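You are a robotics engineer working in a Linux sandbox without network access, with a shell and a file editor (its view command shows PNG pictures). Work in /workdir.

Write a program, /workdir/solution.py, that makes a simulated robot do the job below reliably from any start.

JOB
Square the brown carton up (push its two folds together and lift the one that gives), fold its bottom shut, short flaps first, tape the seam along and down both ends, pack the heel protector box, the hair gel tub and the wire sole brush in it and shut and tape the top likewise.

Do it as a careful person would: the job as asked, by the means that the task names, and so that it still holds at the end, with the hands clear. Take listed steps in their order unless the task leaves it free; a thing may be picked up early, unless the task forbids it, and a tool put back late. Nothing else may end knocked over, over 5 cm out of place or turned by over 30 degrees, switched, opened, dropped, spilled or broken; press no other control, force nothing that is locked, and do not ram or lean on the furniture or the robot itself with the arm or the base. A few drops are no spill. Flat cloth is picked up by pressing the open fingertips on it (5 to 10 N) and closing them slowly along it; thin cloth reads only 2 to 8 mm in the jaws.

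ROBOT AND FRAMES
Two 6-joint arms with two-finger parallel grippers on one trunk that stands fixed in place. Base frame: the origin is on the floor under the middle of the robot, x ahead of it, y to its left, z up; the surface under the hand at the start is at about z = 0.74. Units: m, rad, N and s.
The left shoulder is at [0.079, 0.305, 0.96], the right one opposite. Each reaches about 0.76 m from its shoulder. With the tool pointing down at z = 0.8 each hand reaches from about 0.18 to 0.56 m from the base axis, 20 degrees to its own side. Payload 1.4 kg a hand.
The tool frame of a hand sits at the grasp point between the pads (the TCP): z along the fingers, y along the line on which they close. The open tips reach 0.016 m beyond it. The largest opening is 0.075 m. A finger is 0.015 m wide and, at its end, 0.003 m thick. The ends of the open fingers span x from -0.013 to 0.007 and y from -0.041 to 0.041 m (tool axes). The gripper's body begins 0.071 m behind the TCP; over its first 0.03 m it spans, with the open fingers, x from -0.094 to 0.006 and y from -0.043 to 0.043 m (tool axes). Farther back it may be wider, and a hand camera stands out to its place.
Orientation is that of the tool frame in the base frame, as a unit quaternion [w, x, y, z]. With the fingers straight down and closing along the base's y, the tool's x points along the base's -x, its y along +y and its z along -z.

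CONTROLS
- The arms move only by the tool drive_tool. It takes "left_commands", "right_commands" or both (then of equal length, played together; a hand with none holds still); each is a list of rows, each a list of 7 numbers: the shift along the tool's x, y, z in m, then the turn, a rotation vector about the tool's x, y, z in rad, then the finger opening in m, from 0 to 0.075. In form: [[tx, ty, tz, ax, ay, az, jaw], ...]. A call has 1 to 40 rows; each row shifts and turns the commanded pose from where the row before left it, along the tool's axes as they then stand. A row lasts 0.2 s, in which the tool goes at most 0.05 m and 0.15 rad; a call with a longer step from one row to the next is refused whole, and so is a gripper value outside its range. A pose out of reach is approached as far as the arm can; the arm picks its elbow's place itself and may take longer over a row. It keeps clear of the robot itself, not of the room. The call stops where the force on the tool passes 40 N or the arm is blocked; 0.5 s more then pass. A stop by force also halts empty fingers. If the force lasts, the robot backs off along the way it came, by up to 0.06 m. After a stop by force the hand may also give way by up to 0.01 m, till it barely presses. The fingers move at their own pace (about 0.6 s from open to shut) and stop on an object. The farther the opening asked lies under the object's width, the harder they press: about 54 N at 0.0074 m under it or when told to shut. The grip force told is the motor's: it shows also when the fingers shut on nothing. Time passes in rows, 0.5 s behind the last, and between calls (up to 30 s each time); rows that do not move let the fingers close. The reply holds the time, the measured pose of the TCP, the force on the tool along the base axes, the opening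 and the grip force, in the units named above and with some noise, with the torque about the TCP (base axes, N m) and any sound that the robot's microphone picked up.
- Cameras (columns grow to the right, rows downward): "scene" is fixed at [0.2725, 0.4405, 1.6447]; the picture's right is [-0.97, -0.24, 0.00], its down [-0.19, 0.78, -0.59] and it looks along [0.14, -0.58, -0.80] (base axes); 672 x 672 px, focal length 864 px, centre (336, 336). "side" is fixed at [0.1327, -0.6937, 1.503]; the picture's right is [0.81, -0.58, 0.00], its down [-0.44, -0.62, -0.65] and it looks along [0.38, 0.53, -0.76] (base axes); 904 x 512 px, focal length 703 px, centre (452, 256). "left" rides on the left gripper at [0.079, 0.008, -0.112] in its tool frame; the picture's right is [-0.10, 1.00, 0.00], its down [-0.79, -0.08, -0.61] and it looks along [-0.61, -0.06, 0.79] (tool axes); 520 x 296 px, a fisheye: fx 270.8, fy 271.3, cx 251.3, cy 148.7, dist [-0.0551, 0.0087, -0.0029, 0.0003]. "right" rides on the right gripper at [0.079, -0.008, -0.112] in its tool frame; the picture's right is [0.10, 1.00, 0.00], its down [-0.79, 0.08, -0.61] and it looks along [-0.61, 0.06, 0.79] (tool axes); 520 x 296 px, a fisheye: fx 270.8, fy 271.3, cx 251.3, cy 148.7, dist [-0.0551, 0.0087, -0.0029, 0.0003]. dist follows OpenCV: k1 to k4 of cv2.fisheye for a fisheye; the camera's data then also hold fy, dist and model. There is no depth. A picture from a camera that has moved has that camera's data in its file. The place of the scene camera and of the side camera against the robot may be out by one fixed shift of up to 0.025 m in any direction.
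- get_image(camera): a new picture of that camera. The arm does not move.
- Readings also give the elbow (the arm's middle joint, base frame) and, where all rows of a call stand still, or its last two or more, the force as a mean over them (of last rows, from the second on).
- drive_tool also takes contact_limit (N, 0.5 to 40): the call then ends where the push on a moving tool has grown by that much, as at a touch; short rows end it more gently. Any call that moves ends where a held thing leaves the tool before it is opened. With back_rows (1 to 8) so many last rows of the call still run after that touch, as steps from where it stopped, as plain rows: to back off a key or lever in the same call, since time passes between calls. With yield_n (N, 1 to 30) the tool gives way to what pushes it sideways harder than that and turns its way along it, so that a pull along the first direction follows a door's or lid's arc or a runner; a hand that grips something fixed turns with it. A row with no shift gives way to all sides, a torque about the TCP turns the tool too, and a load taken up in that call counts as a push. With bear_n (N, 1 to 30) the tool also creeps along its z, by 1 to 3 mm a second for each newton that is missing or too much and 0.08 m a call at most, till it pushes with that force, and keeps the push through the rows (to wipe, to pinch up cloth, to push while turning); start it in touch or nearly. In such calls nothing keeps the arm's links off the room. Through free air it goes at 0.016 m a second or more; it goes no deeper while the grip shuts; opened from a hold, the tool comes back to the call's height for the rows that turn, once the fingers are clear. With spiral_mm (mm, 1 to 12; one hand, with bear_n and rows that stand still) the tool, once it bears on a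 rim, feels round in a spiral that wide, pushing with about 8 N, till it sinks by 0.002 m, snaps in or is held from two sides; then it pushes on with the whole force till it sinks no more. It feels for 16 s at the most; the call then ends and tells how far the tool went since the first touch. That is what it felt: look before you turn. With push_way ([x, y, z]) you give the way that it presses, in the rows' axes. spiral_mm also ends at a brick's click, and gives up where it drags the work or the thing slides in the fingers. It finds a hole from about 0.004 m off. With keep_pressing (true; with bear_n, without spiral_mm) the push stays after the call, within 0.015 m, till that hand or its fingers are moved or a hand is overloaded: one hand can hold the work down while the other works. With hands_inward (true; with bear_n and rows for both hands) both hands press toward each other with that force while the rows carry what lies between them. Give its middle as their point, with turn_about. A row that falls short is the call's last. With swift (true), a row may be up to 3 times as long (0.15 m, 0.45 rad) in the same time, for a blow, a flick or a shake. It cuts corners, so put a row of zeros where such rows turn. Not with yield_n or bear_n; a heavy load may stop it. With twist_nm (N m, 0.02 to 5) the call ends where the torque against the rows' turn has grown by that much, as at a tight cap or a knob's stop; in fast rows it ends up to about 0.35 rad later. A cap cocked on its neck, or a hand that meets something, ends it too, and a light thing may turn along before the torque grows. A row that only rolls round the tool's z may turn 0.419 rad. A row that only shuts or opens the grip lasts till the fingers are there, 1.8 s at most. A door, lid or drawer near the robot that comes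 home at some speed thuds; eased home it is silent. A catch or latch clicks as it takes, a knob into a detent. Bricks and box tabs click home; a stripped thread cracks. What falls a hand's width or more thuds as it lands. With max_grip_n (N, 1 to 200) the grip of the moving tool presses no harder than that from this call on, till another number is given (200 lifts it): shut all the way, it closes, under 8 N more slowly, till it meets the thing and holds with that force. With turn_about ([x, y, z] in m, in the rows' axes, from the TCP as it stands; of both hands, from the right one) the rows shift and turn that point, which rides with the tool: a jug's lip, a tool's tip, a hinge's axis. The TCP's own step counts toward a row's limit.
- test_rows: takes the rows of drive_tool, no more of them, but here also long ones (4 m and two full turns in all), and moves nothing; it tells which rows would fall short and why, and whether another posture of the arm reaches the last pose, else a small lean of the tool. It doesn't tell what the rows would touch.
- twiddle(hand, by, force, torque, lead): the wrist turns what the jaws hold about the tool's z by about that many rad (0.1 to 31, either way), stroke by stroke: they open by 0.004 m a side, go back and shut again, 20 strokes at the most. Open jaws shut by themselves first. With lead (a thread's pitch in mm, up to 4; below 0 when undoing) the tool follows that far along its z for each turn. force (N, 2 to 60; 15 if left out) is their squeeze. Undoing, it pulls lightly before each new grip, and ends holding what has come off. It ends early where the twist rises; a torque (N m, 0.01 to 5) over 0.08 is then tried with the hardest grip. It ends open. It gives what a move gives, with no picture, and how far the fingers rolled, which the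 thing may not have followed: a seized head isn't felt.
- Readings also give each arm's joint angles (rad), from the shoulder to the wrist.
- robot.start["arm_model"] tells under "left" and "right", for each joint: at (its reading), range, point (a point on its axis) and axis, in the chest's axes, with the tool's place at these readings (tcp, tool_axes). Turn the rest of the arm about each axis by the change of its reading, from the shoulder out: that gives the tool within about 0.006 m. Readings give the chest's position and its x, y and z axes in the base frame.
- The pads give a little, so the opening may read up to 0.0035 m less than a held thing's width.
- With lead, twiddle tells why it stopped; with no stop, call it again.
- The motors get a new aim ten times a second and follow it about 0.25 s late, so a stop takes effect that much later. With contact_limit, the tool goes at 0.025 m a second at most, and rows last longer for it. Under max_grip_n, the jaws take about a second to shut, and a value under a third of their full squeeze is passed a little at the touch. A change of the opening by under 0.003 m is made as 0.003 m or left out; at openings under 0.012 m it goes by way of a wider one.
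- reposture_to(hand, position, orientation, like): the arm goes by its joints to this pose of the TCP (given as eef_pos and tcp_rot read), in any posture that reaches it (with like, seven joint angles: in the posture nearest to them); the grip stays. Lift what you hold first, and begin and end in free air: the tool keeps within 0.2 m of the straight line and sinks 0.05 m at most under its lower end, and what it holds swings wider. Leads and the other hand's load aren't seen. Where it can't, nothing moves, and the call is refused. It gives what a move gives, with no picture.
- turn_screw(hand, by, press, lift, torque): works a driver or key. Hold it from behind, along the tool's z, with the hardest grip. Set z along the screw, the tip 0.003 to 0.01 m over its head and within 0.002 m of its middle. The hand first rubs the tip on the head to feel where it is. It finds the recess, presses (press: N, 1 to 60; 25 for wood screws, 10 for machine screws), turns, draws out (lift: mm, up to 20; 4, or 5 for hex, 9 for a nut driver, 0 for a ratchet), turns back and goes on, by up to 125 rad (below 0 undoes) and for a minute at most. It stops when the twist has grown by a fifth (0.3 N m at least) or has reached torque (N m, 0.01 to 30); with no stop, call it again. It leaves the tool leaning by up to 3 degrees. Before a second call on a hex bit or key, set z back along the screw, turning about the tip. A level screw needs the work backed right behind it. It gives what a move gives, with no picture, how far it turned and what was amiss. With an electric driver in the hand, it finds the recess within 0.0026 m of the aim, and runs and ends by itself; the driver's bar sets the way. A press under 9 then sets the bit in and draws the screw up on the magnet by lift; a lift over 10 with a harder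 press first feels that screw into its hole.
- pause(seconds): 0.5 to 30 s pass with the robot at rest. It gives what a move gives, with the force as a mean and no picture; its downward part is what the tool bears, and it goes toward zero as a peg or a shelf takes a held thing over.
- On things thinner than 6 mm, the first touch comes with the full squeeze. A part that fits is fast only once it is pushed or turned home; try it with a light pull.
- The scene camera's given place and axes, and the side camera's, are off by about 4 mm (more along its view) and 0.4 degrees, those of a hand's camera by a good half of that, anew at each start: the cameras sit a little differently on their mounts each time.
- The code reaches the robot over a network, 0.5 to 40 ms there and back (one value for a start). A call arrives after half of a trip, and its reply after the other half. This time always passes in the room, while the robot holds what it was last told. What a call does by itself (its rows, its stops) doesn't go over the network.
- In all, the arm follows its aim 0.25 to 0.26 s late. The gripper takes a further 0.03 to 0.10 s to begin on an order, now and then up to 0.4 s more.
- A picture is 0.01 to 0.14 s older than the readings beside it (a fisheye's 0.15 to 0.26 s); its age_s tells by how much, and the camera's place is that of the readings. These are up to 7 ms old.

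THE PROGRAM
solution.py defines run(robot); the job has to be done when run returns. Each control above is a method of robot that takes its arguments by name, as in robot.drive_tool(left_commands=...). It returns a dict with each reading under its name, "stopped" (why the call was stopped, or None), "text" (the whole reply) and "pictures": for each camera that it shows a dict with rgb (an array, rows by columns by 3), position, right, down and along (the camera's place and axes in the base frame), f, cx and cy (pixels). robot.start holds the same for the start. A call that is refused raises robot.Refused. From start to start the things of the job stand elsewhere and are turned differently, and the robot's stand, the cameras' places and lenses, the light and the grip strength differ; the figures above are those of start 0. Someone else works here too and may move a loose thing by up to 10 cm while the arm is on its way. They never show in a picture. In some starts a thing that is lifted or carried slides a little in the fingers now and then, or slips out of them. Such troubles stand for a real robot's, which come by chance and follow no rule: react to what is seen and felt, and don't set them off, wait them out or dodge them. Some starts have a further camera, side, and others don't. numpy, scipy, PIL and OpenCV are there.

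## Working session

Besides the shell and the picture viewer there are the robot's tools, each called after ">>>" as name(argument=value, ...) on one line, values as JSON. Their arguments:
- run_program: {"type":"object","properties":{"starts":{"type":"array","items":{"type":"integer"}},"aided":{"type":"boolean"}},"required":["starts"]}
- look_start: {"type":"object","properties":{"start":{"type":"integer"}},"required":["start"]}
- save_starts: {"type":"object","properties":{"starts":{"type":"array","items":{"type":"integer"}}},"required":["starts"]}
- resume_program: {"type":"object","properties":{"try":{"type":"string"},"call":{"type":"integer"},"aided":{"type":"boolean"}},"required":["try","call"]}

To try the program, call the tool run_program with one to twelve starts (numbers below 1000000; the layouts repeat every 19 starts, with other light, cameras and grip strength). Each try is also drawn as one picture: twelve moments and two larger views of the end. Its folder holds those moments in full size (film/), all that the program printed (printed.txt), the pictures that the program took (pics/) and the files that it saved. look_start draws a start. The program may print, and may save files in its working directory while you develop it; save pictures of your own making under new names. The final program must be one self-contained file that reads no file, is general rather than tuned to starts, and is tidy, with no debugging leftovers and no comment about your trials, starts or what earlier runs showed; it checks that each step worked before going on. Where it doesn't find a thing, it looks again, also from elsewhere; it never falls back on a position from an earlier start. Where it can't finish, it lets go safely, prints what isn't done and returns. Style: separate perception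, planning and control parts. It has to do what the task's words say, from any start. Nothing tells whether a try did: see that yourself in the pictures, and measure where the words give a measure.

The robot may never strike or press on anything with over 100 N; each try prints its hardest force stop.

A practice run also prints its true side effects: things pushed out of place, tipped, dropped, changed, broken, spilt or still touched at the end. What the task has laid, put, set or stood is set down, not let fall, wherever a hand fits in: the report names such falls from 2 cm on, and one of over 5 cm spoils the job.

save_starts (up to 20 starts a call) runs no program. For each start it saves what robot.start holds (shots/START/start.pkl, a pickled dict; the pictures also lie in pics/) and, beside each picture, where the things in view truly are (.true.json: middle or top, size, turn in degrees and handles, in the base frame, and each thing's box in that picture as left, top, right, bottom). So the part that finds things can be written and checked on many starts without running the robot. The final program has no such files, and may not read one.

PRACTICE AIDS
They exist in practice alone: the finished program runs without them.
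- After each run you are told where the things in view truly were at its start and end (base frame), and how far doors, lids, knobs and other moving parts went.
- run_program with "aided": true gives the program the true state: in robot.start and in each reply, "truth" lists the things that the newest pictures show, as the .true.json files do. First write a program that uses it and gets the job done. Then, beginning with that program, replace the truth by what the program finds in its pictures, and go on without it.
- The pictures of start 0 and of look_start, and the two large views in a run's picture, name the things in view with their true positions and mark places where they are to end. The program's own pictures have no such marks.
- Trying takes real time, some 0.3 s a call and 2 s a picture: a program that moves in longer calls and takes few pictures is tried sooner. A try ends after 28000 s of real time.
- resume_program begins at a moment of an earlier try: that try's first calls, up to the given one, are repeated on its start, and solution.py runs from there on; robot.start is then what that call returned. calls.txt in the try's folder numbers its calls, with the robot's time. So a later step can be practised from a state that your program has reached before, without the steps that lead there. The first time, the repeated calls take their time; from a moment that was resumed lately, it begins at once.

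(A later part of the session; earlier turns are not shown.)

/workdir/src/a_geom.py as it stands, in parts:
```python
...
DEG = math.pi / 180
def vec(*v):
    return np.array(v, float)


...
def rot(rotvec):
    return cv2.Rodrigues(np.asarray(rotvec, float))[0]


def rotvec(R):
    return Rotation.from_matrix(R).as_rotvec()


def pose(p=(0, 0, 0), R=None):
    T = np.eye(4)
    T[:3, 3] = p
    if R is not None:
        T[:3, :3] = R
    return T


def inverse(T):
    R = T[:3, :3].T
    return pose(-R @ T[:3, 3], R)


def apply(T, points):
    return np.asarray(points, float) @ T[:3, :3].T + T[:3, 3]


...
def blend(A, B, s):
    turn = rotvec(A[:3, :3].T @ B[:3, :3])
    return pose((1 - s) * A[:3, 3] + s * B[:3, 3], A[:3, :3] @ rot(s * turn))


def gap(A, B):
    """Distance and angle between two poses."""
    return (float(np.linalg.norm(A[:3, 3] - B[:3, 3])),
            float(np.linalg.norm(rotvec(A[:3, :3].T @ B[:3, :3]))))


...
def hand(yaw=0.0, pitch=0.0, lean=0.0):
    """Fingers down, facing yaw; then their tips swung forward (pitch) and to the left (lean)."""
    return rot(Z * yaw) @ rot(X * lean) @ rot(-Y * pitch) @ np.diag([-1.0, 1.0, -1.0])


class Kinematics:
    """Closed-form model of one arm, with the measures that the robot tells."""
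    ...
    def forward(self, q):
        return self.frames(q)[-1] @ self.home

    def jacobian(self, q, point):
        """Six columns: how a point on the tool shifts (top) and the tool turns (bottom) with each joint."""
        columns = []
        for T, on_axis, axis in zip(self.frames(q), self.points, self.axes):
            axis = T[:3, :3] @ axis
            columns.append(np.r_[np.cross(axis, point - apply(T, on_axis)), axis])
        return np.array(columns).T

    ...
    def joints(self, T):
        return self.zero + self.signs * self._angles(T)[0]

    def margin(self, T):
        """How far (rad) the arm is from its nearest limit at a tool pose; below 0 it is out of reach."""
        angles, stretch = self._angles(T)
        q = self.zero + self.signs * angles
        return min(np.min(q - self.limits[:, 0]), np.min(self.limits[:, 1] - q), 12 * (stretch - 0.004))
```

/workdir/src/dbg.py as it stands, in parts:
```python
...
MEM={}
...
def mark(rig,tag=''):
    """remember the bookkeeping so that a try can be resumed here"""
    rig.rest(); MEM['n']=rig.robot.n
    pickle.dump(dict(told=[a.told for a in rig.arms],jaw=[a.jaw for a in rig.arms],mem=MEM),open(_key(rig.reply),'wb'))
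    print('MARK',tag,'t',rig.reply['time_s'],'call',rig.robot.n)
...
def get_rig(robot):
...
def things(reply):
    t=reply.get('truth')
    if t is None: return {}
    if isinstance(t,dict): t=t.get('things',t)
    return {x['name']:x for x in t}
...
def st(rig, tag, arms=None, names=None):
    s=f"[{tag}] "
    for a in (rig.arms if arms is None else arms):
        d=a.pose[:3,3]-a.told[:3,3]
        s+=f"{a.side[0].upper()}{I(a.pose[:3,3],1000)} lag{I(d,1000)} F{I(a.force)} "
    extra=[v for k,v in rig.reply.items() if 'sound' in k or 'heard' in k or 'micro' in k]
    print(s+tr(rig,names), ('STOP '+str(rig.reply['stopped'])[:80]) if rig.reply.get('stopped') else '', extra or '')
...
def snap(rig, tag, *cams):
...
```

```bash
cd /workdir && cat src/a_geom.py src/b0_camera.py src/c_control.py src/dbg.py tools/mk.sh tools/lib.py tools/sheet.py exp/g1.py
```

```text
import math

import cv2
import numpy as np
from scipy import ndimage, optimize
from scipy.spatial.transform import Rotation

# =============================================================================
# Geometry
# =============================================================================

X, Y, Z = np.eye(3)
DEG = math.pi / 180


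def vec(*v):
    return np.array(v, float)


def unit(v):
    v = np.asarray(v, float)
    return v / np.linalg.norm(v)


def wrap(a):
    return (a + math.pi) % (2 * math.pi) - math.pi


def rot(rotvec):
    return cv2.Rodrigues(np.asarray(rotvec, float))[0]


def rotvec(R):
    return Rotation.from_matrix(R).as_rotvec()


def pose(p=(0, 0, 0), R=None):
    T = np.eye(4)
    T[:3, 3] = p
    if R is not None:
        T[:3, :3] = R
    return T


def inverse(T):
    R = T[:3, :3].T
    return pose(-R @ T[:3, 3], R)


def apply(T, points):
    return np.asarray(points, float) @ T[:3, :3].T + T[:3, 3]


def shifted(T, shift):
    return pose(T[:3, 3] + shift, T[:3, :3])


def turn_about(point, turn):
    R = rot(turn)
    return pose(point - R @ point, R)


def blend(A, B, s):
    turn = rotvec(A[:3, :3].T @ B[:3, :3])
    return pose((1 - s) * A[:3, 3] + s * B[:3, 3], A[:3, :3] @ rot(s * turn))


def gap(A, B):
    """Distance and angle between two poses."""
    return (float(np.linalg.norm(A[:3, 3] - B[:3, 3])),
            float(np.linalg.norm(rotvec(A[:3, :3].T @ B[:3, :3]))))


def yaw_of(T):
    return math.atan2(T[1, 0], T[0, 0])


def axes(z, y):
    """Tool axes with the fingers along z, closing along y as nearly as can be."""
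    z = unit(z)
    x = unit(np.cross(y, z))
    return np.column_stack([x, np.cross(z, x), z])


def hand(yaw=0.0, pitch=0.0, lean=0.0):
    """Fingers down, facing yaw; then their tips swung forward (pitch) and to the left (lean)."""
    return rot(Z * yaw) @ rot(X * lean) @ rot(-Y * pitch) @ np.diag([-1.0, 1.0, -1.0])


class Kinematics:
    """Closed-form model of one arm, with the measures that the robot tells."""

    def __init__(self, model, chest):
        used = [0, 1, 3, 4, 5, 6]
        self.at = np.array(model["at"])[used]
        self.limits = np.array(model["range"])[used]
        self.points = np.array(model["point"])[used] + chest
        self.axes = np.array([unit(a) for a in np.array(model["axis"])[used]])
        self.home = pose(np.array(model["tcp"]) + chest,
                         Rotation.from_matrix(np.array(model["tool_axes"]).T).as_matrix())
        base, shoulder, elbow, wrist, _, roll = self.points
        along = self.home[:3, 2]
        centre = roll + along * ((self.points[4] - roll) @ along)
        self.centre = apply(inverse(self.home), centre)
        self.base = base
        self.shoulder = (np.linalg.norm((shoulder - base)[:2]), shoulder[2])
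        self.links = [np.linalg.norm(b - a) for a, b in ((shoulder, elbow), (elbow, wrist), (wrist, centre))]
        self.signs, self.zero = np.ones(6), np.zeros(6)
        angles = self._angles(self.home)[0]
        for i in range(6):
            moved = self.forward(self.at + 0.05 * np.eye(6)[i])
            self.signs[i] = np.sign(self._angles(moved)[0][i] - angles[i])
        self.zero = self.at - self.signs * angles

    def frames(self, q):
        """The rigid motion of every link away from the posture of the model."""
        out, T = [], np.eye(4)
        for point, axis, angle in zip(self.points, self.axes, q - self.at):
            T = T @ turn_about(point, axis * angle)
            out.append(T)
        return out

    def forward(self, q):
        return self.frames(q)[-1] @ self.home

    def jacobian(self, q, point):
        """Six columns: how a point on the tool shifts (top) and the tool turns (bottom) with each joint."""
        columns = []
        for T, on_axis, axis in zip(self.frames(q), self.points, self.axes):
            axis = T[:3, :3] @ axis
            columns.append(np.r_[np.cross(axis, point - apply(T, on_axis)), axis])
        return np.array(columns).T

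    def _angles(self, T):
        """Angles of the links in the arm's plane, and how much stretch is left (m)."""
        centre = apply(T, self.centre)
        flat = centre[:2] - self.base[:2]
        heading = math.atan2(flat[1], flat[0])
        out, left = vec(math.cos(heading), math.sin(heading), 0), vec(-math.sin(heading), math.cos(heading), 0)
        x, z = T[:3, 0], T[:3, 2]
        third = math.atan2(z @ out, z[2]) % (2 * math.pi)
        swing = math.asin(max(-1.0, min(1.0, z @ left)))
        normal = math.cos(third) * out - math.sin(third) * Z
        roll = math.atan2(np.cross(normal, x) @ z, normal @ x)
        a, b, c = self.links
        r = np.linalg.norm(flat) - self.shoulder[0] - c * math.sin(third)
        h = centre[2] - self.shoulder[1] - c * math.cos(third)
        d = math.hypot(r, h)
        bend = math.acos(max(-1.0, min(1.0, (d * d - a * a - b * b) / (2 * a * b))))
        first = math.atan2(r, h) - math.atan2(b * math.sin(bend), a + b * math.cos(bend))
        return vec(heading, first, bend, wrap(third - first - bend), swing, roll), a + b - d

    def joints(self, T):
        return self.zero + self.signs * self._angles(T)[0]

    def margin(self, T):
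        """How far (rad) the arm is from its nearest limit at a tool pose; below 0 it is out of reach."""
        angles, stretch = self._angles(T)
        q = self.zero + self.signs * angles
        return min(np.min(q - self.limits[:, 0]), np.min(self.limits[:, 1] - q), 12 * (stretch - 0.004))


# =============================================================================
# Perception
# =============================================================================

class View:
    """One picture with the camera that took it."""

    def __init__(self, picture, name=""):
        self.name = name
        self.rgb = np.ascontiguousarray(picture["rgb"])
        self.height, self.width = self.rgb.shape[:2]
        turn = np.column_stack([picture["right"], picture["down"], picture["along"]])
        self.pose = pose(picture["position"], Rotation.from_matrix(turn).as_matrix())
        self.focal = vec(picture["f"], picture.get("fy", picture["f"]))
        self.centre = vec(picture["cx"], picture["cy"]) - 0.5
        self.dist = np.array(picture["dist"]) if picture.get("model") == "fisheye" else None

    @property
    def place(self):
        return self.pose[:3, 3]

    def _bent(self, angle):
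        a2 = angle * angle
        k = self.dist
        return angle * (1 + a2 * (k[0] + a2 * (k[1] + a2 * (k[2] + a2 * k[3]))))

    def project(self, points):
        p = (np.asarray(points, float) - self.place) @ self.pose[:3, :3]
        if self.dist is None:
            return p[..., :2] / np.maximum(p[..., 2:], 1e-6) * self.focal + self.centre
        r = np.maximum(np.linalg.norm(p[..., :2], axis=-1, keepdims=True), 1e-9)
        angle = np.minimum(np.arctan2(r, p[..., 2:]), 1.7)
        return p[..., :2] / r * self._bent(angle) * self.focal + self.centre

    def rays(self, pixels):
        d = (np.asarray(pixels, float) - self.centre) / self.focal
        if self.dist is None:
            p = np.concatenate([d, np.ones_like(d[..., :1])], -1)
            p /= np.linalg.norm(p, axis=-1, keepdims=True)
        else:
            r = np.maximum(np.linalg.norm(d, axis=-1, keepdims=True), 1e-9)
            angle = r.copy()
            for _ in range(8):
                angle = angle + (r - self._bent(angle))
            p = np.concatenate([d / r * np.sin(angle), np.cos(angle)], -1)
        return p @ self.pose[:3, :3].T

    def on_level(self, pixels, z):
        """Where the pixels' rays meet the level plane at that height."""
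        d = self.rays(pixels)
        return self.place + d * ((z - self.place[2]) / np.minimum(d[..., 2:], -1e-6))

    def inside(self, pixels, border=0):
        return ((pixels[..., 0] >= border) & (pixels[..., 0] <= self.width - 1 - border)
                & (pixels[..., 1] >= border) & (pixels[..., 1] <= self.height - 1 - border))

    def sample(self, image, points):
        """The image's values at a two-dimensional array of points in space."""
        pixels = np.clip(self.project(points), -9, 4000).astype(np.float32)
        return cv2.remap(image, pixels[..., 0], pixels[..., 1], cv2.INTER_LINEAR)


# =============================================================================
# Control
# =============================================================================

OPEN, SHUT = 0.075, 0.0
ROW_TIME, MAX_ROWS = 0.2, 40
SIDES = ("left", "right")
STIFFNESS = vec(80, 80, 80, 10, 10, 10)  # N m per rad, from the shoulder to the wrist
FINGERTIP = vec(0, 0, 0.016)


class Arm:
    """What is known of one arm: its model, the last reading and the pose that it was last told."""

    def __init__(self, side, reading, model):
        self.side = side
        self.kin = Kinematics(model[side], np.array(reading["chest position"]))
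        self.read(reading)
        self.told = self.pose.copy()
        self.jaw = OPEN if self.width > OPEN - 0.003 else self.width

    def read(self, reading):
        w, x, y, z = reading[self.side + "_tcp_rot"]
        self.pose = pose(reading[self.side + "_eef_pos"], Rotation.from_quat([x, y, z, w]).as_matrix())
        self.force = np.array(reading.get(self.side + "_mean force", reading[self.side + "_ft_force"]))
        self.moment = np.array(reading[self.side + "_moment"])
        self.width = reading[self.side + "_grip_width"]
        self.q = np.array(reading[self.side + "_joint angles"])[[0, 1, 3, 4, 5, 6]]

    def loaded(self, T, force, point=FINGERTIP):
        """The pose to tell so that the soft arm stands at T while its point pushes with that force."""
        q = self.kin.joints(T)
        torque = self.kin.jacobian(q, apply(T, point))[:3].T @ force
        return self.kin.forward(q + torque / STIFFNESS) @ inverse(self.kin.forward(q)) @ T

    def sweep(self, start, goal):
        """Poses on the way between two, with the joints turning evenly."""
        a, b = self.kin.joints(start), self.kin.joints(goal)
        count = max(1, math.ceil(np.abs(b - a).max() / 0.09))
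        return [self.kin.forward(a + (b - a) * k / count) for k in range(1, count)] + [goal]


class Rig:
    """The robot, driven by tool poses in the base frame."""

    def __init__(self, robot, model=None):
        self.robot = robot
        self.left, self.right = self.arms = [Arm(s, robot.start, model or robot.start["arm_model"]) for s in SIDES]
        self.reply = robot.start

    def note(self, reply):
        self.reply = reply
        for arm in self.arms:
            arm.read(reply)
        return reply

    def follow(self, paths, jaws=None, speed=0.15, spin=0.6, **options):
        """Lead the arms through their lists of poses, in step. Returns why it stopped early, or None."""
        jaws = jaws or {}
        arms = [a for a in self.arms if a in paths or a in jaws]
        legs = max([len(p) for p in paths.values()] + [1])
        poses = {a: [a.told] for a in arms}
        for i in range(legs):
            goals = {a: paths[a][min(i, len(paths[a]) - 1)] if a in paths else a.told for a in arms}
            gaps = [gap(poses[a][-1], goals[a]) for a in arms]
            count = max(1, *(math.ceil(max(d / speed, r / spin) / ROW_TIME - 1e-6) for d, r in gaps))
            for a in arms:
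                start = poses[a][-1]
                poses[a] += [blend(start, goals[a], (k + 1) / count) for k in range(count)]
        for a in arms:
            a.jaw = float(np.clip(jaws.get(a, a.jaw), SHUT, OPEN))
        for first in range(0, len(poses[arms[0]]) - 1, MAX_ROWS):
            parts = {a: poses[a][first:first + MAX_ROWS + 1] for a in arms}
            rows = {a.side + "_commands": [self._row(A, B, a.jaw) for A, B in zip(p, p[1:])]
                    for a, p in parts.items()}
            stopped = self.note(self.robot.drive_tool(**rows, **options))["stopped"]
            for a in arms:
                a.told = a.pose.copy() if stopped else parts[a][-1]
            if stopped:
                return stopped
        return None

    @staticmethod
    def _row(A, B, jaw):
        step = inverse(A) @ B
        return [float(v) for v in (*step[:3, 3], *rotvec(step[:3, :3]), jaw)]

    def move(self, arm, *path, jaw=None, **options):
        return self.follow({arm: list(path)}, {} if jaw is None else {arm: jaw}, **options)

    def glide(self, arm, *goals, **options):
        path = [arm.told]
        for goal in goals:
            path += arm.sweep(path[-1], goal)
        return self.move(arm, *path[1:], **{"speed": 0.24, "spin": 0.7, **options})

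    def settle(self, arm, goal, rounds=2):
        """Take out what the soft arm trails behind a pose in free air."""
        for _ in range(rounds):
            if max(np.multiply(gap(arm.pose, goal), (1, 0.1))) < 0.0012:
                break
            self.move(arm, goal @ inverse(arm.pose) @ arm.told)

    def grip(self, arm, jaw, **options):
        return self.follow({}, {arm: jaw}, **options)

    def rest(self, seconds=0.5):
        self.note(self.robot.pause(seconds=seconds))


# ---- development helpers
import pickle, sys, os, json
np.set_printoptions(precision=4, suppress=True, linewidth=200)
MEM={}
def _key(r):
    return '/workdir/states/'+'_'.join(str(v) for v in [r['time_s'],*r['left_eef_pos'],*r['right_eef_pos']])+'.pkl'
def mark(rig,tag=''):
    """remember the bookkeeping so that a try can be resumed here"""
    rig.rest(); MEM['n']=rig.robot.n
    pickle.dump(dict(told=[a.told for a in rig.arms],jaw=[a.jaw for a in rig.arms],mem=MEM),open(_key(rig.reply),'wb'))
    print('MARK',tag,'t',rig.reply['time_s'],'call',rig.robot.n)
class Counter:
    def __init__(s,r): s._r=r; s.n=0; s.start=r.start; s.Refused=r.Refused
    def __getattr__(s,k):
        f=getattr(s._r,k)
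        def g(**kw):
            s.n+=1
            return f(**kw)
        return g
def get_rig(robot):
    robot=Counter(robot)
    rig=Rig(robot, robot.start.get('arm_model') or pickle.load(open('/workdir/shots/0/start.pkl','rb'))['arm_model'])
    r=robot.start; now=np.array([r['time_s'],*r['left_eef_pos'],*r['right_eef_pos']])
    cand=sorted((np.linalg.norm((np.array(f[:-4].split('_'),float)-now)*([0.002]+[1]*6)),-os.path.getmtime('/workdir/states/'+f),f) for f in os.listdir('/workdir/states'))
    if r['time_s']>0: print('resume at',now,'nearest',cand[0][0])
    if r['time_s']>0 and cand[0][0]<0.03:
        d=pickle.load(open('/workdir/states/'+cand[0][2],'rb'))
        for a,t,j in zip(rig.arms,d['told'],d['jaw']): a.told=t; a.jaw=j
        MEM.update(d['mem']); robot.n=MEM.get('n',0)
    return rig
def tip_pose(p,R):
    return pose(np.array(p)-0.016*R[:,2],R)
def flat_frame(th):
    c=th['brown carton']
    return pose([c['centre'][0],c['centre'][1],0.74],rot(Z*c['yaw']*DEG))
def things(reply):
    t=reply.get('truth')
    if t is None: return {}
    if isinstance(t,dict): t=t.get('things',t)
    return {x['name']:x for x in t}
def tr(rig, names=None):
    th=things(rig.reply)
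    out=[]
    c=th.get('brown carton')
    if c: out.append(f"C{c['centre']} y{c['yaw']:.0f} t{c['tilt']}".replace(', ',' '))
    g=lambda n: f"{th['brown carton '+n]['now']:.0f}" if 'brown carton '+n in th else '?'
    if th:
        out.append('W '+g('left wall')+' '+g('right wall'))
        for e in ('bottom','top'): out.append(e[0]+' '+' '.join(g(f'{s} {e} flap') for s in ('left','right','front','back')))
    for n in names or []:
        if n in th: out.append(f"{n.split()[-1]} {th[n]['centre']} y{th[n]['yaw']} t{th[n].get('tilt')}".replace(', ',' '))
    return '|'.join(out)
def I(v,k=1): return '('+' '.join(f'{x*k:.0f}' for x in v)+')'
def st(rig, tag, arms=None, names=None):
    s=f"[{tag}] "
    for a in (rig.arms if arms is None else arms):
        d=a.pose[:3,3]-a.told[:3,3]
        s+=f"{a.side[0].upper()}{I(a.pose[:3,3],1000)} lag{I(d,1000)} F{I(a.force)} "
    extra=[v for k,v in rig.reply.items() if 'sound' in k or 'heard' in k or 'micro' in k]
    print(s+tr(rig,names), ('STOP '+str(rig.reply['stopped'])[:80]) if rig.reply.get('stopped') else '', extra or '')
_n=[0]
def snap(rig, tag, *cams):
    for c in cams:
        r=rig.robot.get_image(camera=c)
        if 'truth' in r: rig.reply=dict(rig.reply, truth=r['truth'])
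        p=r['pictures'][c]
        _n[0]+=1
        cv2.imwrite(f"s{_n[0]:03d}_{tag}_{c}.png", p['rgb'][:,:,::-1])
        pickle.dump(dict(pic=p, truth=things(r), q={a.side:a.q for a in rig.arms}, pose={a.side:a.pose for a in rig.arms}), open(f"s{_n[0]:03d}_{tag}_{c}.pkl",'wb'))

LOG=[]
_follow=Rig.follow
def _logged(self,*a,**k):
    r=_follow(self,*a,**k)
    LOG.append(dict(t=self.reply['time_s'],stop=r,truth=things(self.reply),**{x.side:dict(told=x.told.copy(),pose=x.pose.copy(),q=x.q.copy(),F=x.force.copy(),M=x.moment.copy(),w=x.width) for x in self.arms}))
    with open('log.pkl','ab') as f: pickle.dump(LOG[-1],f)
    return r
Rig.follow=_logged
def load_log(d):
    out=[]
    with open(d+'/log.pkl','rb') as f:
        while True:
            try: out.append(pickle.load(f))
            except EOFError: return out
#!/bin/bash
# usage: mk.sh exp/foo.py  -> builds an experiment as solution.py
cd /workdir
cat $(ls src/[a-c]_*.py src/[a-c][0-9]_*.py 2>/dev/null | sort) src/dbg.py "$@" > solution.py
python3 -m py_compile solution.py
import glob as _g
for _f in sorted(_g.glob('/workdir/src/[a-d]*_*.py'))+['/workdir/src/dbg.py']:
    exec(compile(open(_f).read(),_f,'exec'))
def start(i): return pickle.load(open(f'/workdir/shots/{i}/start.pkl','rb'))
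_s=start(0)
KIN={s:Kinematics(_s['arm_model'][s],np.array(_s['chest position'])) for s in SIDES}
"""sheet.py out.png cols width files... [crop=x0,y0,x1,y1]"""
import sys, cv2, numpy as np, os
a=sys.argv[1:]; crop=None
if a[-1].startswith('crop='): crop=list(map(int,a.pop()[5:].split(',')))
out,cols,w=a[0],int(a[1]),int(a[2])
ims=[]
for f in a[3:]:
    im=cv2.imread(f)
    if crop: im=im[crop[1]:crop[3],crop[0]:crop[2]]
    im=cv2.resize(im,(w,int(im.shape[0]*w/im.shape[1])),interpolation=cv2.INTER_AREA if w<im.shape[1] else cv2.INTER_CUBIC)
    cv2.putText(im,os.path.basename(f)[:-4],(4,16),0,0.5,(0,255,255),1,cv2.LINE_AA)
    ims.append(im)
rows=[]
for k in range(0,len(ims),cols):
    r=ims[k:k+cols]; h=max(i.shape[0] for i in r)
    r=[np.pad(i,((0,h-i.shape[0]),(0,0),(0,0))) for i in r]
    r=np.hstack(r); rows.append(np.pad(r,((0,0),(0,cols*w-r.shape[1]),(0,0))))
cv2.imwrite(out,np.vstack(rows))
def gun_frame(th):
    g=th['red tape gun']
    return pose(g['centre'],rot(Z*g['yaw']*DEG))
def run(robot):
    rig=get_rig(robot); L,R=rig.arms
    C=flat_frame(things(robot.start)); MEM['C']=C
    G=pose([0.48,-0.496,0.769],rot(Z*6*DEG))
    nat=pose([-0.062,-0.0177,0.0],hand()); rev=pose([-0.045,-0.0177,-0.002],hand(math.pi))
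    up=lambda T,h: shifted(T,Z*h)
    rig.glide(R,up(G@nat,0.1)); rig.move(R,G@nat); rig.settle(R,G@nat); snap(rig,'nat','right')
    rig.grip(R,SHUT); st(rig,'grip',[R],['red tape gun']); print(R.width)
    G2=pose([0.47,-0.54,0.769],rot(Z*62*DEG))
    rig.move(R,up(G@nat,0.04)); rig.rest(); st(rig,'lift',[R],['red tape gun']); print(R.force,R.moment)
    rig.move(R,up(G2@nat,0.04),G2@nat); rig.grip(R,OPEN); st(rig,'put',[R],['red tape gun'])
    G2=gun_frame(things(rig.reply)); print(R.kin.margin(G2@rev))
    rig.move(R,up(R.told,0.08)); rig.glide(R,up(G2@rev,0.08)); rig.move(R,G2@rev); rig.settle(R,G2@rev); snap(rig,'rev','right')
    rig.grip(R,SHUT); st(rig,'grip',[R],['red tape gun']); print(R.width)
    MEM['hold']=inverse(R.pose)@gun_frame(things(rig.reply))
    rig.move(R,up(R.told,0.12)); rig.rest(); st(rig,'lift',[R],['red tape gun']); print(R.force,R.moment)
    T=pose([0.47,-0.17,1.0],axes(X,Y)); print(T[:3,:3], R.kin.joints(T))
    rig.move(R,shifted(R.told,vec(-0.05,0,0.08)))
    rig.glide(R,T); rig.rest(); st(rig,'hang',[R],['red tape gun']); print(R.force,R.moment,R.width)
    mark(rig)
    snap(rig,'hang','scene','right','side')
```

View /workdir/start0/pics/000_scene.png

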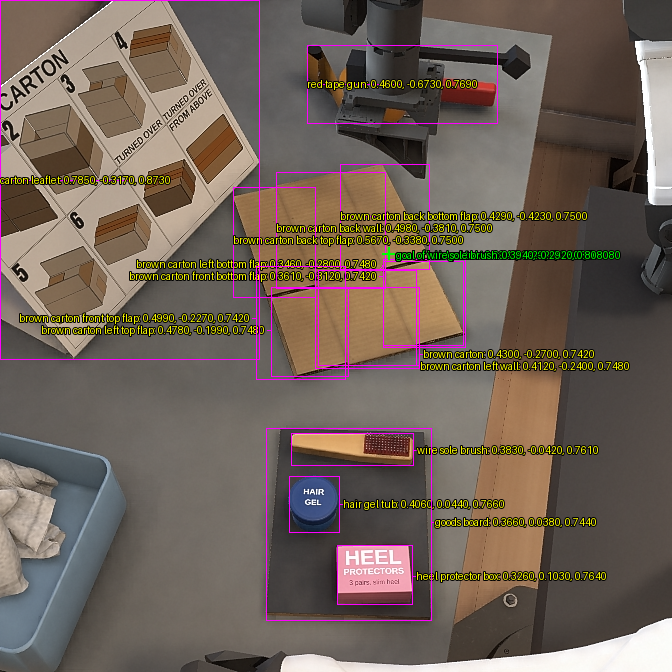

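```bash
cd /workdir && ls runs/012_start15 runs/012_start15/* | head -60; python3 -c "
import json
t=json.load(open([f for f in __import__('glob').glob('shots/0/*.json')+__import__('glob').glob('pics/*true.json')][0]))
print(json.dumps(t)[:6000])"; ls shots/0 pics | head -30
```

```text
runs/012_start15/calls.txt
runs/012_start15/film.png
runs/012_start15/log.pkl
runs/012_start15/printed.txt
runs/012_start15/s001_nat_right.pkl
runs/012_start15/s001_nat_right.png
runs/012_start15/s002_rev_right.pkl
runs/012_start15/s002_rev_right.png
runs/012_start15/s003_hang_scene.pkl
runs/012_start15/s003_hang_scene.png
runs/012_start15/s004_hang_right.pkl
runs/012_start15/s004_hang_right.png
runs/012_start15/s005_hang_side.pkl
runs/012_start15/s005_hang_side.png
runs/012_start15/solution.py

runs/012_start15:
calls.txt
film
film.png
log.pkl
pics
printed.txt
s001_nat_right.pkl
s001_nat_right.png
s002_rev_right.pkl
s002_rev_right.png
s003_hang_scene.pkl
s003_hang_scene.png
s004_hang_right.pkl
s004_hang_right.png
s005_hang_side.pkl
s005_hang_side.png
solution.py

runs/012_start15/film:
00_0s.png
01_5s.png
02_5s.png
03_12s.png
04_22s.png
05_22s.png
06_27s.png
07_27s.png
08_36s.png
09_38s.png
10_38s.png
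11_38s.png

runs/012_start15/pics:
000_left.json
000_left.png
000_right.json
000_right.png
000_scene.json
000_scene.png
000_side.json
000_side.png
006_right.json
006_right.png
pics:

shots/0:
pics
start.pklTraceback (most recent call last):
  File "<string>", line 3, in <module>
    t=json.load(open([f for f in __import__('glob').glob('shots/0/*.json')+__import__('glob').glob('pics/*true.json')][0]))
                     ~~~~~~~~~~~~~~~~~~~~~~~~~~~~~~~~~~~~~~~~~~~~~~~~~~~~~~~~~~~~~~~~~~~~~~~~~~~~~~~~~~~~~~~~~~~~~~~~~^^^
IndexError: list index out of range
```

```bash
cd /workdir && ls shots/0/pics; python3 -c "
import json
t=json.load(open('shots/0/pics/000_scene.true.json'))
for x in (t if isinstance(t,list) else t.get('things',t)): print(json.dumps(x))" 2>&1 | cut -c1-420; cat runs/012_start15/printed.txt; python3 tools/sheet.py tmp/a.png 3 600 runs/012_start15/s003_hang_scene.png runs/012_start15/s004_hang_right.png runs/012_start15/s005_hang_side.png
```

```text
000_left.json
000_left.png
000_left.true.json
000_right.json
000_right.png
000_right.true.json
000_scene.json
000_scene.png
000_scene.true.json
000_side.json
000_side.png
000_side.true.json
{"name": "brown carton", "centre": [0.43, -0.27, 0.742], "size": [0.2, 0.096, 0.004], "yaw": -58.0, "tilt": 0, "foot_top_z": [0.74, 0.743], "box": [315, 287, 419, 368]}
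{"name": "heel protector box", "centre": [0.326, 0.103, 0.764], "size": [0.075, 0.05, 0.032], "yaw": -165.0, "tilt": 0, "foot_top_z": [0.748, 0.78], "box": [337, 545, 412, 604]}
{"name": "brown carton inside", "top": [0.394, -0.292, 0.808], "size": [0.188, 0.118], "yaw": -58.0}
{"name": "hair gel tub", "centre": [0.406, 0.044, 0.766], "size": [0.054, 0.054, 0.037], "yaw": -168.0, "tilt": 0, "foot_top_z": [0.748, 0.785], "box": [289, 476, 339, 532]}
{"name": "wire sole brush", "centre": [0.383, -0.042, 0.761], "size": [0.14, 0.03, 0.026], "yaw": -171.0, "tilt": 0, "foot_top_z": [0.748, 0.774], "box": [291, 433, 413, 465]}
{"name": "brown carton front bottom flap", "centre": [0.361, -0.312, 0.742], "handles": [[0.323, -0.298, 0.742]], "moves": "turns", "axis": [-0.52, 0.85, 0.0], "pivot": [0.389, -0.295, 0.742], "now": 0.0, "shut_open": [90.0, 0.0], "box": [383, 259, 465, 347]}
{"name": "brown carton left bottom flap", "centre": [0.346, -0.28, 0.748], "handles": [[0.335, -0.311, 0.749]], "moves": "turns", "axis": [0.52, -0.85, 0.03], "pivot": [0.374, -0.263, 0.748], "now": 0.0, "shut_open": [90.0, 0.0], "box": [383, 261, 463, 345]}
{"name": "brown carton back bottom flap", "centre": [0.429, -0.423, 0.75], "handles": [[0.424, -0.464, 0.75]], "moves": "turns", "axis": [0.52, -0.85, 0.0], "pivot": [0.457, -0.406, 0.75], "now": 0.0, "shut_open": [90.0, 0.0], "box": [340, 164, 429, 269]}
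{"name": "brown carton left wall", "centre": [0.412, -0.24, 0.748], "moves": "turns", "axis": [-0.85, -0.52, 0.0], "pivot": [0.446, -0.295, 0.748], "now": 2.0, "shut_open": [90.0, 0.0], "box": [318, 270, 416, 365]}
{"name": "brown carton back wall", "centre": [0.498, -0.381, 0.75], "moves": "turns", "axis": [-0.85, -0.52, 0.0], "pivot": [0.55, -0.466, 0.748], "now": 178.0, "shut_open": [90.0, 0.0], "box": [276, 172, 385, 288]}
{"name": "brown carton left top flap", "centre": [0.478, -0.199, 0.748], "handles": [[0.499, -0.186, 0.748]], "moves": "turns", "axis": [-0.52, 0.85, -0.03], "pivot": [0.449, -0.217, 0.748], "now": 0.0, "shut_open": [90.0, 0.0], "box": [271, 287, 348, 376]}
{"name": "brown carton front top flap", "centre": [0.499, -0.227, 0.742], "handles": [[0.52, -0.214, 0.742]], "moves": "turns", "axis": [0.52, -0.85, 0.0], "pivot": [0.471, -0.245, 0.742], "now": 0.0, "shut_open": [90.0, 0.0], "box": [256, 266, 345, 379]}
{"name": "brown carton back top flap", "centre": [0.567, -0.338, 0.75], "handles": [[0.588, -0.325, 0.75]], "moves": "turns", "axis": [-0.52, 0.85, 0.0], "pivot": [0.539, -0.355, 0.75], "now": 0.0, "shut_open": [90.0, 0.0], "box": [233, 187, 315, 297]}
{"name": "red tape gun", "centre": [0.46, -0.673, 0.769], "size": [0.307, 0.125, 0.058], "yaw": 5.0, "tilt": 0, "foot_top_z": [0.74, 0.798], "handles": [[0.369, -0.698, 0.769]], "box": [307, 45, 497, 123]}
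{"name": "goods board", "centre": [0.366, 0.038, 0.744], "size": [0.17, 0.22, 0.008], "yaw": -168.0, "tilt": 0, "foot_top_z": [0.74, 0.748], "box": [266, 428, 431, 620]}
{"name": "carton leaflet", "centre": [0.785, -0.317, 0.873], "size": [0.42, 0.193, 0.265], "yaw": -107.0, "tilt": 0, "foot_top_z": [0.74, 1.005], "box": [0, 0, 259, 359]}
[grip] R(421 -521 769) lag(-1 -1 0) F(0 -0 -0) C[0.442 -0.12 0.742] y-86 t0|W 2 2|b 0 -0 ? 0|t 0 -0 ? 0|gun [0.48 -0.496 0.769] y6.0 t0  
0.0218
[lift] R(409 -515 792) lag(-11 5 -17) F(1 -0 -5) C[0.442 -0.12 0.742] y-86 t0|W 2 2|b 0 -0 ? 0|t 0 -0 ? 0|gun [0.467 -0.491 0.789] y6.0 t3  
[ 0.54 -0.19 -5.29] [-0.05  0.34  0.01]
[put] R(455 -602 769) lag(-1 1 0) F(-2 1 0) C[0.442 -0.12 0.742] y-86 t0|W 2 2|b 0 -0 ? 0|t 0 -0 ? 0|gun [0.469 -0.539 0.769] y62.0 t0  
0.3250256689715246
[grip] R(462 -587 764) lag(-1 1 -2) F(-3 3 -0) C[0.442 -0.12 0.742] y-86 t0|W 2 2|b 0 -0 ? 0|t 0 -0 ? 0|gun [0.469 -0.539 0.769] y62.0 t0  
0.0218
[lift] R(462 -593 874) lag(-2 -5 -13) F(0 -0 -3) C[0.442 -0.12 0.742] y-86 t0|W 2 2|b 0 -0 0 0|t 0 -0 ? ?|gun [0.468 -0.547 0.876] y62.0 t2  
[ 0.35 -0.25 -3.49] [-0.25  0.06 -0.02]
[[ 0. -0.  1.]
 [ 0.  1.  0.]
 [-1.  0.  0.]] [ 0.4898  0.0198  2.5849 -1.0339  2.0606 -0.    ]
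[hang] R(492 -170 947) lag(22 -0 -53) F(2 0 -2) C[0.442 -0.12 0.742] y-86 t0|W 2 2|b ? ? 0 0|t 0 -0 -0 1|gun [0.484 -0.189 0.905] y-1.0 t90  
[ 1.98  0.25 -2.36] [ 0.18 -0.03 -0.02] 0.0218
MARK  t 38.3 call 23
```

View /workdir/tmp/a.png

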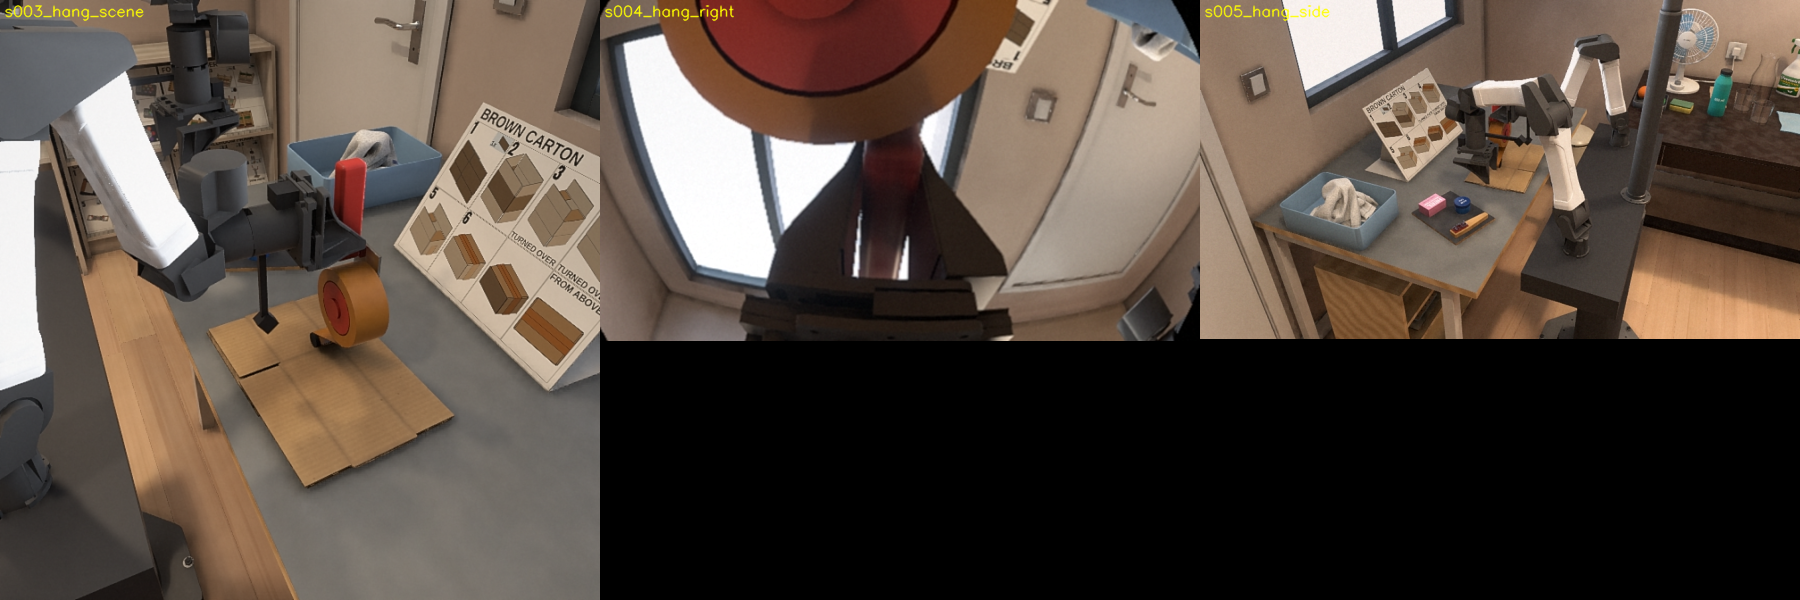

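```bash
cd /workdir && cat > src/c_control.py <<'EOF'


# =============================================================================
# Control
# =============================================================================

OPEN, SHUT = 0.075, 0.0
ROW_TIME, MAX_ROWS = 0.2, 40
SIDES = ("left", "right")
STIFFNESS = vec(80, 80, 80, 10, 10, 10)  # N m per rad, from the shoulder to the wrist
FINGERTIP = vec(0, 0, 0.016)
NO_FORCE = np.zeros(3)


class Arm:
    """One arm: its model, its last reading, the pose aimed at and the pose that it was told for that."""

    def __init__(self, side, reading, model):
        self.side = side
        self.kin = Kinematics(model[side], np.array(reading["chest position"]))
        self.read(reading)
        self.aim, self.told = self.pose.copy(), self.pose.copy()
        self.push, self.point = NO_FORCE, FINGERTIP  # the force that this point of the tool is to exert
        self.weight, self.weight_at = 0.0, vec(0, 0, 0)  # what the hand carries
        self.jaw = OPEN if self.width > OPEN - 0.003 else self.width

    def read(self, reading):
        w, x, y, z = reading[self.side + "_tcp_rot"]
        self.pose = pose(reading[self.side + "_eef_pos"], Rotation.from_quat([x, y, z, w]).as_matrix())
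        self.force = np.array(reading.get(self.side + "_mean force", reading[self.side + "_ft_force"]))
        self.moment = np.array(reading[self.side + "_moment"])
        self.width = reading[self.side + "_grip_width"]
        self.q = np.array(reading[self.side + "_joint angles"])[[0, 1, 3, 4, 5, 6]]

    def loaded(self, T, push):
        """The pose to tell so that the soft arm stands at T while it bears its load and pushes."""
        if not self.weight and not push.any():
            return T
        q = self.kin.joints(T)
        torque = sum(self.kin.jacobian(q, apply(T, point))[:3].T @ force
                     for point, force in ((self.point, push), (self.weight_at, Z * self.weight)))
        return self.kin.forward(q + torque / STIFFNESS) @ inverse(self.kin.forward(q)) @ T

    def sweep(self, start, goal):
        """Poses on the way between two, with the joints turning evenly."""
        a, b = self.kin.joints(start), self.kin.joints(goal)
        count = max(1, math.ceil(np.abs(b - a).max() / 0.09))
        return [self.kin.forward(a + (b - a) * k / count) for k in range(1, count)] + [goal]


class Rig:
    """The robot, driven by tool poses in the base frame. A stage is a pose, or a pose and a push."""

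    def __init__(self, robot, model=None):
        self.robot = robot
        self.left, self.right = self.arms = [Arm(s, robot.start, model or robot.start["arm_model"]) for s in SIDES]
        self.reply = robot.start

    def note(self, reply):
        self.reply = reply
        for arm in self.arms:
            arm.read(reply)
        return reply

    def follow(self, paths, jaws=None, speed=0.15, spin=0.6, **options):
        """Lead the arms through their lists of stages, in step. Returns why it stopped early, or None."""
        jaws = jaws or {}
        arms = [a for a in self.arms if a in paths or a in jaws]
        steps = {a: [(a.aim, a.push, a.told)] for a in arms}
        for i in range(max([len(p) for p in paths.values()] + [1])):
            goals = {}
            for a in arms:
                stage = paths[a][min(i, len(paths[a]) - 1)] if a in paths else (a.aim, a.push)
                aim, push = stage if isinstance(stage, tuple) else (stage, NO_FORCE)
                goals[a] = (aim, push, a.loaded(aim, push) if a in paths else a.told)
            gaps = [gap(steps[a][-1][2], goals[a][2]) for a in arms]
            count = max(1, *(math.ceil(max(d / speed, r / spin) / ROW_TIME - 1e-6) for d, r in gaps))
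            for a in arms:
                start, goal = steps[a][-1], goals[a]
                steps[a] += [(blend(start[0], goal[0], s), (1 - s) * start[1] + s * goal[1], blend(start[2], goal[2], s))
                             for s in np.arange(1, count + 1) / count]
        for a in arms:
            a.jaw = float(np.clip(jaws.get(a, a.jaw), SHUT, OPEN))
        for first in range(0, len(steps[arms[0]]) - 1, MAX_ROWS):
            parts = {a: steps[a][first:first + MAX_ROWS + 1] for a in arms}
            rows = {a.side + "_commands": [self._row(A[2], B[2], a.jaw) for A, B in zip(p, p[1:])]
                    for a, p in parts.items()}
            stopped = self.note(self.robot.drive_tool(**rows, **options))["stopped"]
            for a in arms:
                a.aim, a.push, a.told = (a.pose.copy(), NO_FORCE, a.pose.copy()) if stopped else parts[a][-1]
            if stopped:
                return stopped
        return None

    @staticmethod
    def _row(A, B, jaw):
        step = inverse(A) @ B
        return [float(v) for v in (*step[:3, 3], *rotvec(step[:3, :3]), jaw)]

    def move(self, arm, *path, jaw=None, **options):
        return self.follow({arm: list(path)}, {} if jaw is None else {arm: jaw}, **options)

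    def glide(self, arm, *goals, **options):
        path = [arm.aim]
        for goal in goals:
            path += arm.sweep(path[-1], goal)
        return self.move(arm, *path[1:], **{"speed": 0.24, "spin": 0.7, **options})

    def settle(self, arm, goal, rounds=2):
        """Take out what the soft arm trails behind a pose in free air."""
        for _ in range(rounds):
            if max(np.multiply(gap(arm.pose, goal), (1, 0.1))) < 0.0012:
                break
            self.move(arm, goal @ inverse(arm.pose) @ arm.aim)

    def grip(self, arm, jaw, **options):
        return self.follow({}, {arm: jaw}, **options)

    def rest(self, seconds=0.5):
        self.note(self.robot.pause(seconds=seconds))
EOF
python3 - <<'EOF'
import re
s=open('/workdir/src/dbg.py').read()
s=s.replace("pickle.dump(dict(told=[a.told for a in rig.arms],jaw=[a.jaw for a in rig.arms],mem=MEM)","pickle.dump(dict(arms=[{k:v for k,v in a.__dict__.items() if k not in ('kin','pose','force','moment','width','q')} for a in rig.arms],mem=MEM)")
s=s.replace("        for a,t,j in zip(rig.arms,d['told'],d['jaw']): a.told=t; a.jaw=j\n","        if 'arms' in d:\n            for a,v in zip(rig.arms,d['arms']): a.__dict__.update(v)\n        else:\n            for a,t,j in zip(rig.arms,d['told'],d['jaw']): a.told=t; a.aim=t; a.jaw=j\n")
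s=s.replace("d=a.pose[:3,3]-a.told[:3,3]","d=a.pose[:3,3]-a.aim[:3,3]")
s=s.replace("dict(told=x.told.copy(),","dict(told=x.told.copy(),aim=x.aim.copy(),text=self.reply['text'],")
open('/workdir/src/dbg.py','w').write(s)
EOF
cat > exp/g2.py <<'EOF'
ROLLER=vec(0.1415,-0.0505,0)
def run(robot):
    rig=get_rig(robot); L,R=rig.arms
    hold=MEM['hold']; C=MEM['C']
    R.weight=4.0; R.weight_at=apply(hold,[0.015,0,0]); R.point=apply(hold,ROLLER)
    def gun(p,travel,tilt):
        t=vec(math.cos(travel),math.sin(travel),0); side=np.cross(Z,t)
        G=rot(side*tilt)@np.column_stack([-Z,-t,np.cross(-Z,-t)])
        return pose(p-G@ROLLER,G)@inverse(hold)
    p=vec(0.47,-0.22,0.79); tr_=100*DEG; t=vec(math.cos(tr_),math.sin(tr_),0)
    N=['red tape gun']
    rig.move(R,gun(p,tr_,15*DEG)); rig.rest(); st(rig,'above',[R],N); print(gap(R.pose,R.aim), R.kin.margin(R.aim))
    rig.glide(L,pose([0.36,0.12,0.86],hand(-40*DEG,30*DEG))); snap(rig,'above','left','scene')
    p[2]=0.762
    rig.move(R,gun(p,tr_,15*DEG),(gun(p,tr_,15*DEG),-Z*5),speed=0.05); rig.rest(); st(rig,'press',[R],N); print(rig.reply['text'][:0])
    mark(rig)
    for k in range(4):
        p=p+t*0.03
        rig.move(R,(gun(p,tr_,15*DEG),-Z*5),speed=0.05); st(rig,'draw',[R],N)
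    snap(rig,'drawn','left','scene'); mark(rig)
    print([k for k in things(rig.reply) if 'flap' not in k])
    for a in (30,45,60,70):
        rig.move(R,(gun(p,tr_,a*DEG),-Z*5),speed=0.05); st(rig,f'tilt{a}',[R],N)
    snap(rig,'tilt','left','scene')
    rig.move(R,gun(p+Z*0.06,tr_,40*DEG),speed=0.05); st(rig,'up',[R],N)
    snap(rig,'up','left','scene')
EOF
tools/mk.sh exp/g2.py
```

```text
(no output)
```

>>> resume_program(try="012_start15", call=23, aided=true)

```text
start 15: the program ran to its end; ended at 62 s after 24 calls; force stops 0; side effects: tape gun is still touched; picture: runs/013_start15/film.png
truly, at the start (base frame, m): brown carton middle [0.442, -0.12, 0.742], turned -86.0 degrees; heel protector box middle [0.568, 0.175, 0.764], turned 72.0 degrees; brown carton inside top [0.4, -0.123, 0.808], turned -86.0 degrees; hair gel tub middle [0.475, 0.141, 0.766], turned 69.0 degrees; wire sole brush middle [0.416, 0.207, 0.761], turned 66.0 degrees; brown carton left bottom flap middle [0.362, -0.09, 0.748], turned to 0.0 degrees (shut 90.0, open 0.0); brown carton front bottom flap middle [0.361, -0.125, 0.742], turned to 0.0 degrees (shut 90.0, open 0.0); brown carton left wall middle [0.44, -0.085, 0.748], turned to 2.0 degrees (shut 90.0, open 0.0); goods board middle [0.492, 0.177, 0.744], turned 69.0 degrees; brown carton back bottom flap middle [0.369, -0.255, 0.75], turned to 0.0 degrees (shut 90.0, open 0.0); brown carton right bottom flap middle [0.375, -0.29, 0.744], turned to -0.0 degrees (shut 90.0, open 0.0); brown carton back wall middle [0.45, -0.25, 0.75], turned to 178.0 degrees (shut 90.0, open 0.0); brown carton left top flap middle [0.517, -0.08, 0.748], turned to 0.0 degrees (shut 90.0, open 0.0); brown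 carton front top flap middle [0.523, -0.115, 0.742], turned to 0.0 degrees (shut 90.0, open 0.0); brown carton right wall middle [0.452, -0.285, 0.744], turned to 2.0 degrees (shut 90.0, open 0.0); brown carton back top flap middle [0.531, -0.245, 0.75], turned to 0.0 degrees (shut 90.0, open 0.0)
truly, at the end (base frame, m): brown carton middle [0.442, -0.12, 0.742], turned -86.0 degrees; heel protector box middle [0.568, 0.175, 0.764], turned 72.0 degrees; brown carton inside top [0.4, -0.123, 0.808], turned -86.0 degrees; hair gel tub middle [0.475, 0.141, 0.766], turned 69.0 degrees; wire sole brush middle [0.416, 0.207, 0.761], turned 66.0 degrees; red tape gun middle [0.475, -0.113, 0.988], turned -66.0 degrees; goods board middle [0.492, 0.177, 0.744], turned 69.0 degrees; brown carton left bottom flap middle [0.362, -0.09, 0.748], turned to 0.0 degrees (shut 90.0, open 0.0); brown carton left wall middle [0.44, -0.085, 0.748], turned to 2.0 degrees (shut 90.0, open 0.0); brown carton left top flap middle [0.517, -0.08, 0.748], turned to 0.4 degrees (shut 90.0, open 0.0); brown carton front bottom flap middle [0.361, -0.125, 0.742], turned to 0.0 degrees (shut 90.0, open 0.0); brown carton front top flap middle [0.523, -0.115, 0.742], turned to 0.0 degrees (shut 90.0, open 0.0); brown carton back wall middle [0.45, -0.25, 0.75], turned to 178.0 degrees (shut 90.0, open 0.0); brown carton back top flap middle [0.531, -0.245, 0.75], turned to 0.6 degrees (shut 90.0, open 0.0); brown carton back bottom flap middle [0.369, -0.255, 0.75], turned to 0.0 degrees (shut 90.0, open 0.0); brown carton right wall middle [0.453, -0.285, 0.744], turned to 2.0 degrees (shut 90.0, open 0.0)
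truly, parts that move: brown carton left bottom flap turns from 90 (shut) to 0 (open) degrees: 0 at the start, 0 to 0 on the way, 0 at the end; brown carton front bottom flap turns from 90 (shut) to 0 (open) degrees: 0 at the start, 0 to 0 on the way, 0 at the end; brown carton left wall turns from 90 (shut) to 0 (open) degrees: 2 at the start, 2 to 2 on the way, 2 at the end; brown carton back bottom flap turns from 90 (shut) to 0 (open) degrees: 0 at the start, 0 to 0 on the way, 0 at the end; brown carton right bottom flap turns from 90 (shut) to 0 (open) degrees: -0 at the start, -0 to -0 on the way, -0 at the end; brown carton back wall turns from 90 (shut) to 0 (open) degrees: 178 at the start, 178 to 178 on the way, 178 at the end; brown carton left top flap turns from 90 (shut) to 0 (open) degrees: 0 at the start, 0 to 0.4 on the way, 0.4 at the end; brown carton front top flap turns from 90 (shut) to 0 (open) degrees: 0 at the start, 0 to 0 on the way, 0 at the end
resume at [38.3     0.3517  0.1793  0.9529  0.4922 -0.1704  0.9475] nearest 0.00029999999999996696
[above] R(498 -202 951) lag(26 2 -28) F(0 0 -1) C[0.442 -0.12 0.742] y-86 t0|W 2 2|b ? -0 ? 0|t 0 -0 0 1|gun [0.497 -0.23 0.914] y-63.0 t95  
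(0.03843576033414114, 0.05664675014431225) 0.36614400638777234
[press] R(499 -202 951) lag(27 2 -1) F(-1 -0 1) C[0.442 -0.12 0.742] y-86 t0|W 2 2|b 0 ? ? 0|t 0 -0 0 1|gun [0.498 -0.229 0.914] y-59.0 t96  

MARK  t 46.5 call 31
[draw] R(494 -176 950) lag(28 -1 -1) F(-1 -2 1) C[0.442 -0.12 0.742] y-86 t0|W 2 2|b 0 ? ? 0|t 0 -0 0 1|gun [0.495 -0.206 0.914] y-60.0 t96  
[draw] R(489 -147 951) lag(27 -2 -1) F(2 -1 -1) C[0.442 -0.12 0.742] y-86 t0|W 2 2|b 0 ? 0 ?|t 0 -0 0 1|gun [0.489 -0.177 0.914] y-61.0 t96  
[draw] R(483 -118 951) lag(27 -2 -1) F(-2 -1 -0) C[0.442 -0.12 0.742] y-86 t0|W 2 2|b 0 ? 0 ?|t 0 -0 0 1|gun [0.484 -0.148 0.914] y-62.0 t96  
[draw] R(478 -88 950) lag(27 -2 -2) F(-2 -2 0) C[0.442 -0.12 0.742] y-86 t0|W 2 2|b 0 ? 0 0|t 0 ? 0 1|gun [0.479 -0.119 0.913] y-62.0 t96  
MARK  t 52.2 call 38
['brown carton', 'heel protector box', 'brown carton inside', 'hair gel tub', 'wire sole brush', 'red tape gun', 'goods board', 'brown carton left wall', 'brown carton back wall', 'brown carton right wall']
[tilt30] R(472 -39 940) lag(29 -1 -1) F(1 -1 -6) C[0.442 -0.12 0.742] y-86 t0|W 2 2|b 0 ? 0 0|t 0 ? 0 1|gun [0.475 -0.079 0.91] y-69.0 t96  
[tilt45] R(474 -9 930) lag(39 -14 12) F(-2 -9 0) C[0.442 -0.12 0.742] y-86 t0|W 2 ?|b 0 ? 0 0|t 0 -0 0 1|gun [0.476 -0.055 0.907] y-73.0 t99  
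[tilt60] R(476 1 928) lag(47 -41 42) F(-2 -10 3) C[0.442 -0.12 0.742] y-86 t0|W 2 ?|b 0 ? 0 0|t 0 -0 0 1|gun [0.478 -0.046 0.907] y-75.0 t100  
[tilt70] R(476 5 925) lag(51 -56 67) F(-4 -13 3) C[0.442 -0.12 0.742] y-86 t0|W 2 ?|b 0 ? 0 0|t 0 -0 0 1|gun [0.477 -0.043 0.905] y-76.0 t100  
[up] R(474 -81 1021) lag(37 -72 34) F(4 5 -6) C[0.442 -0.12 0.742] y-86 t0|W 2 2|b 0 ? 0 0|t 0 ? 0 1|gun [0.475 -0.113 0.988] y-66.0 t97
```

```bash
cd /workdir && ls runs/013_start15/*.png && python3 tools/sheet.py tmp/a.png 4 480 runs/013_start15/s00*_left.png runs/013_start15/s00*_scene.png
```

```text
runs/013_start15/film.png
runs/013_start15/s001_above_left.png
runs/013_start15/s002_above_scene.png
runs/013_start15/s003_drawn_left.png
runs/013_start15/s004_drawn_scene.png
runs/013_start15/s005_tilt_left.png
runs/013_start15/s006_tilt_scene.png
runs/013_start15/s007_up_left.png
runs/013_start15/s008_up_scene.png
```

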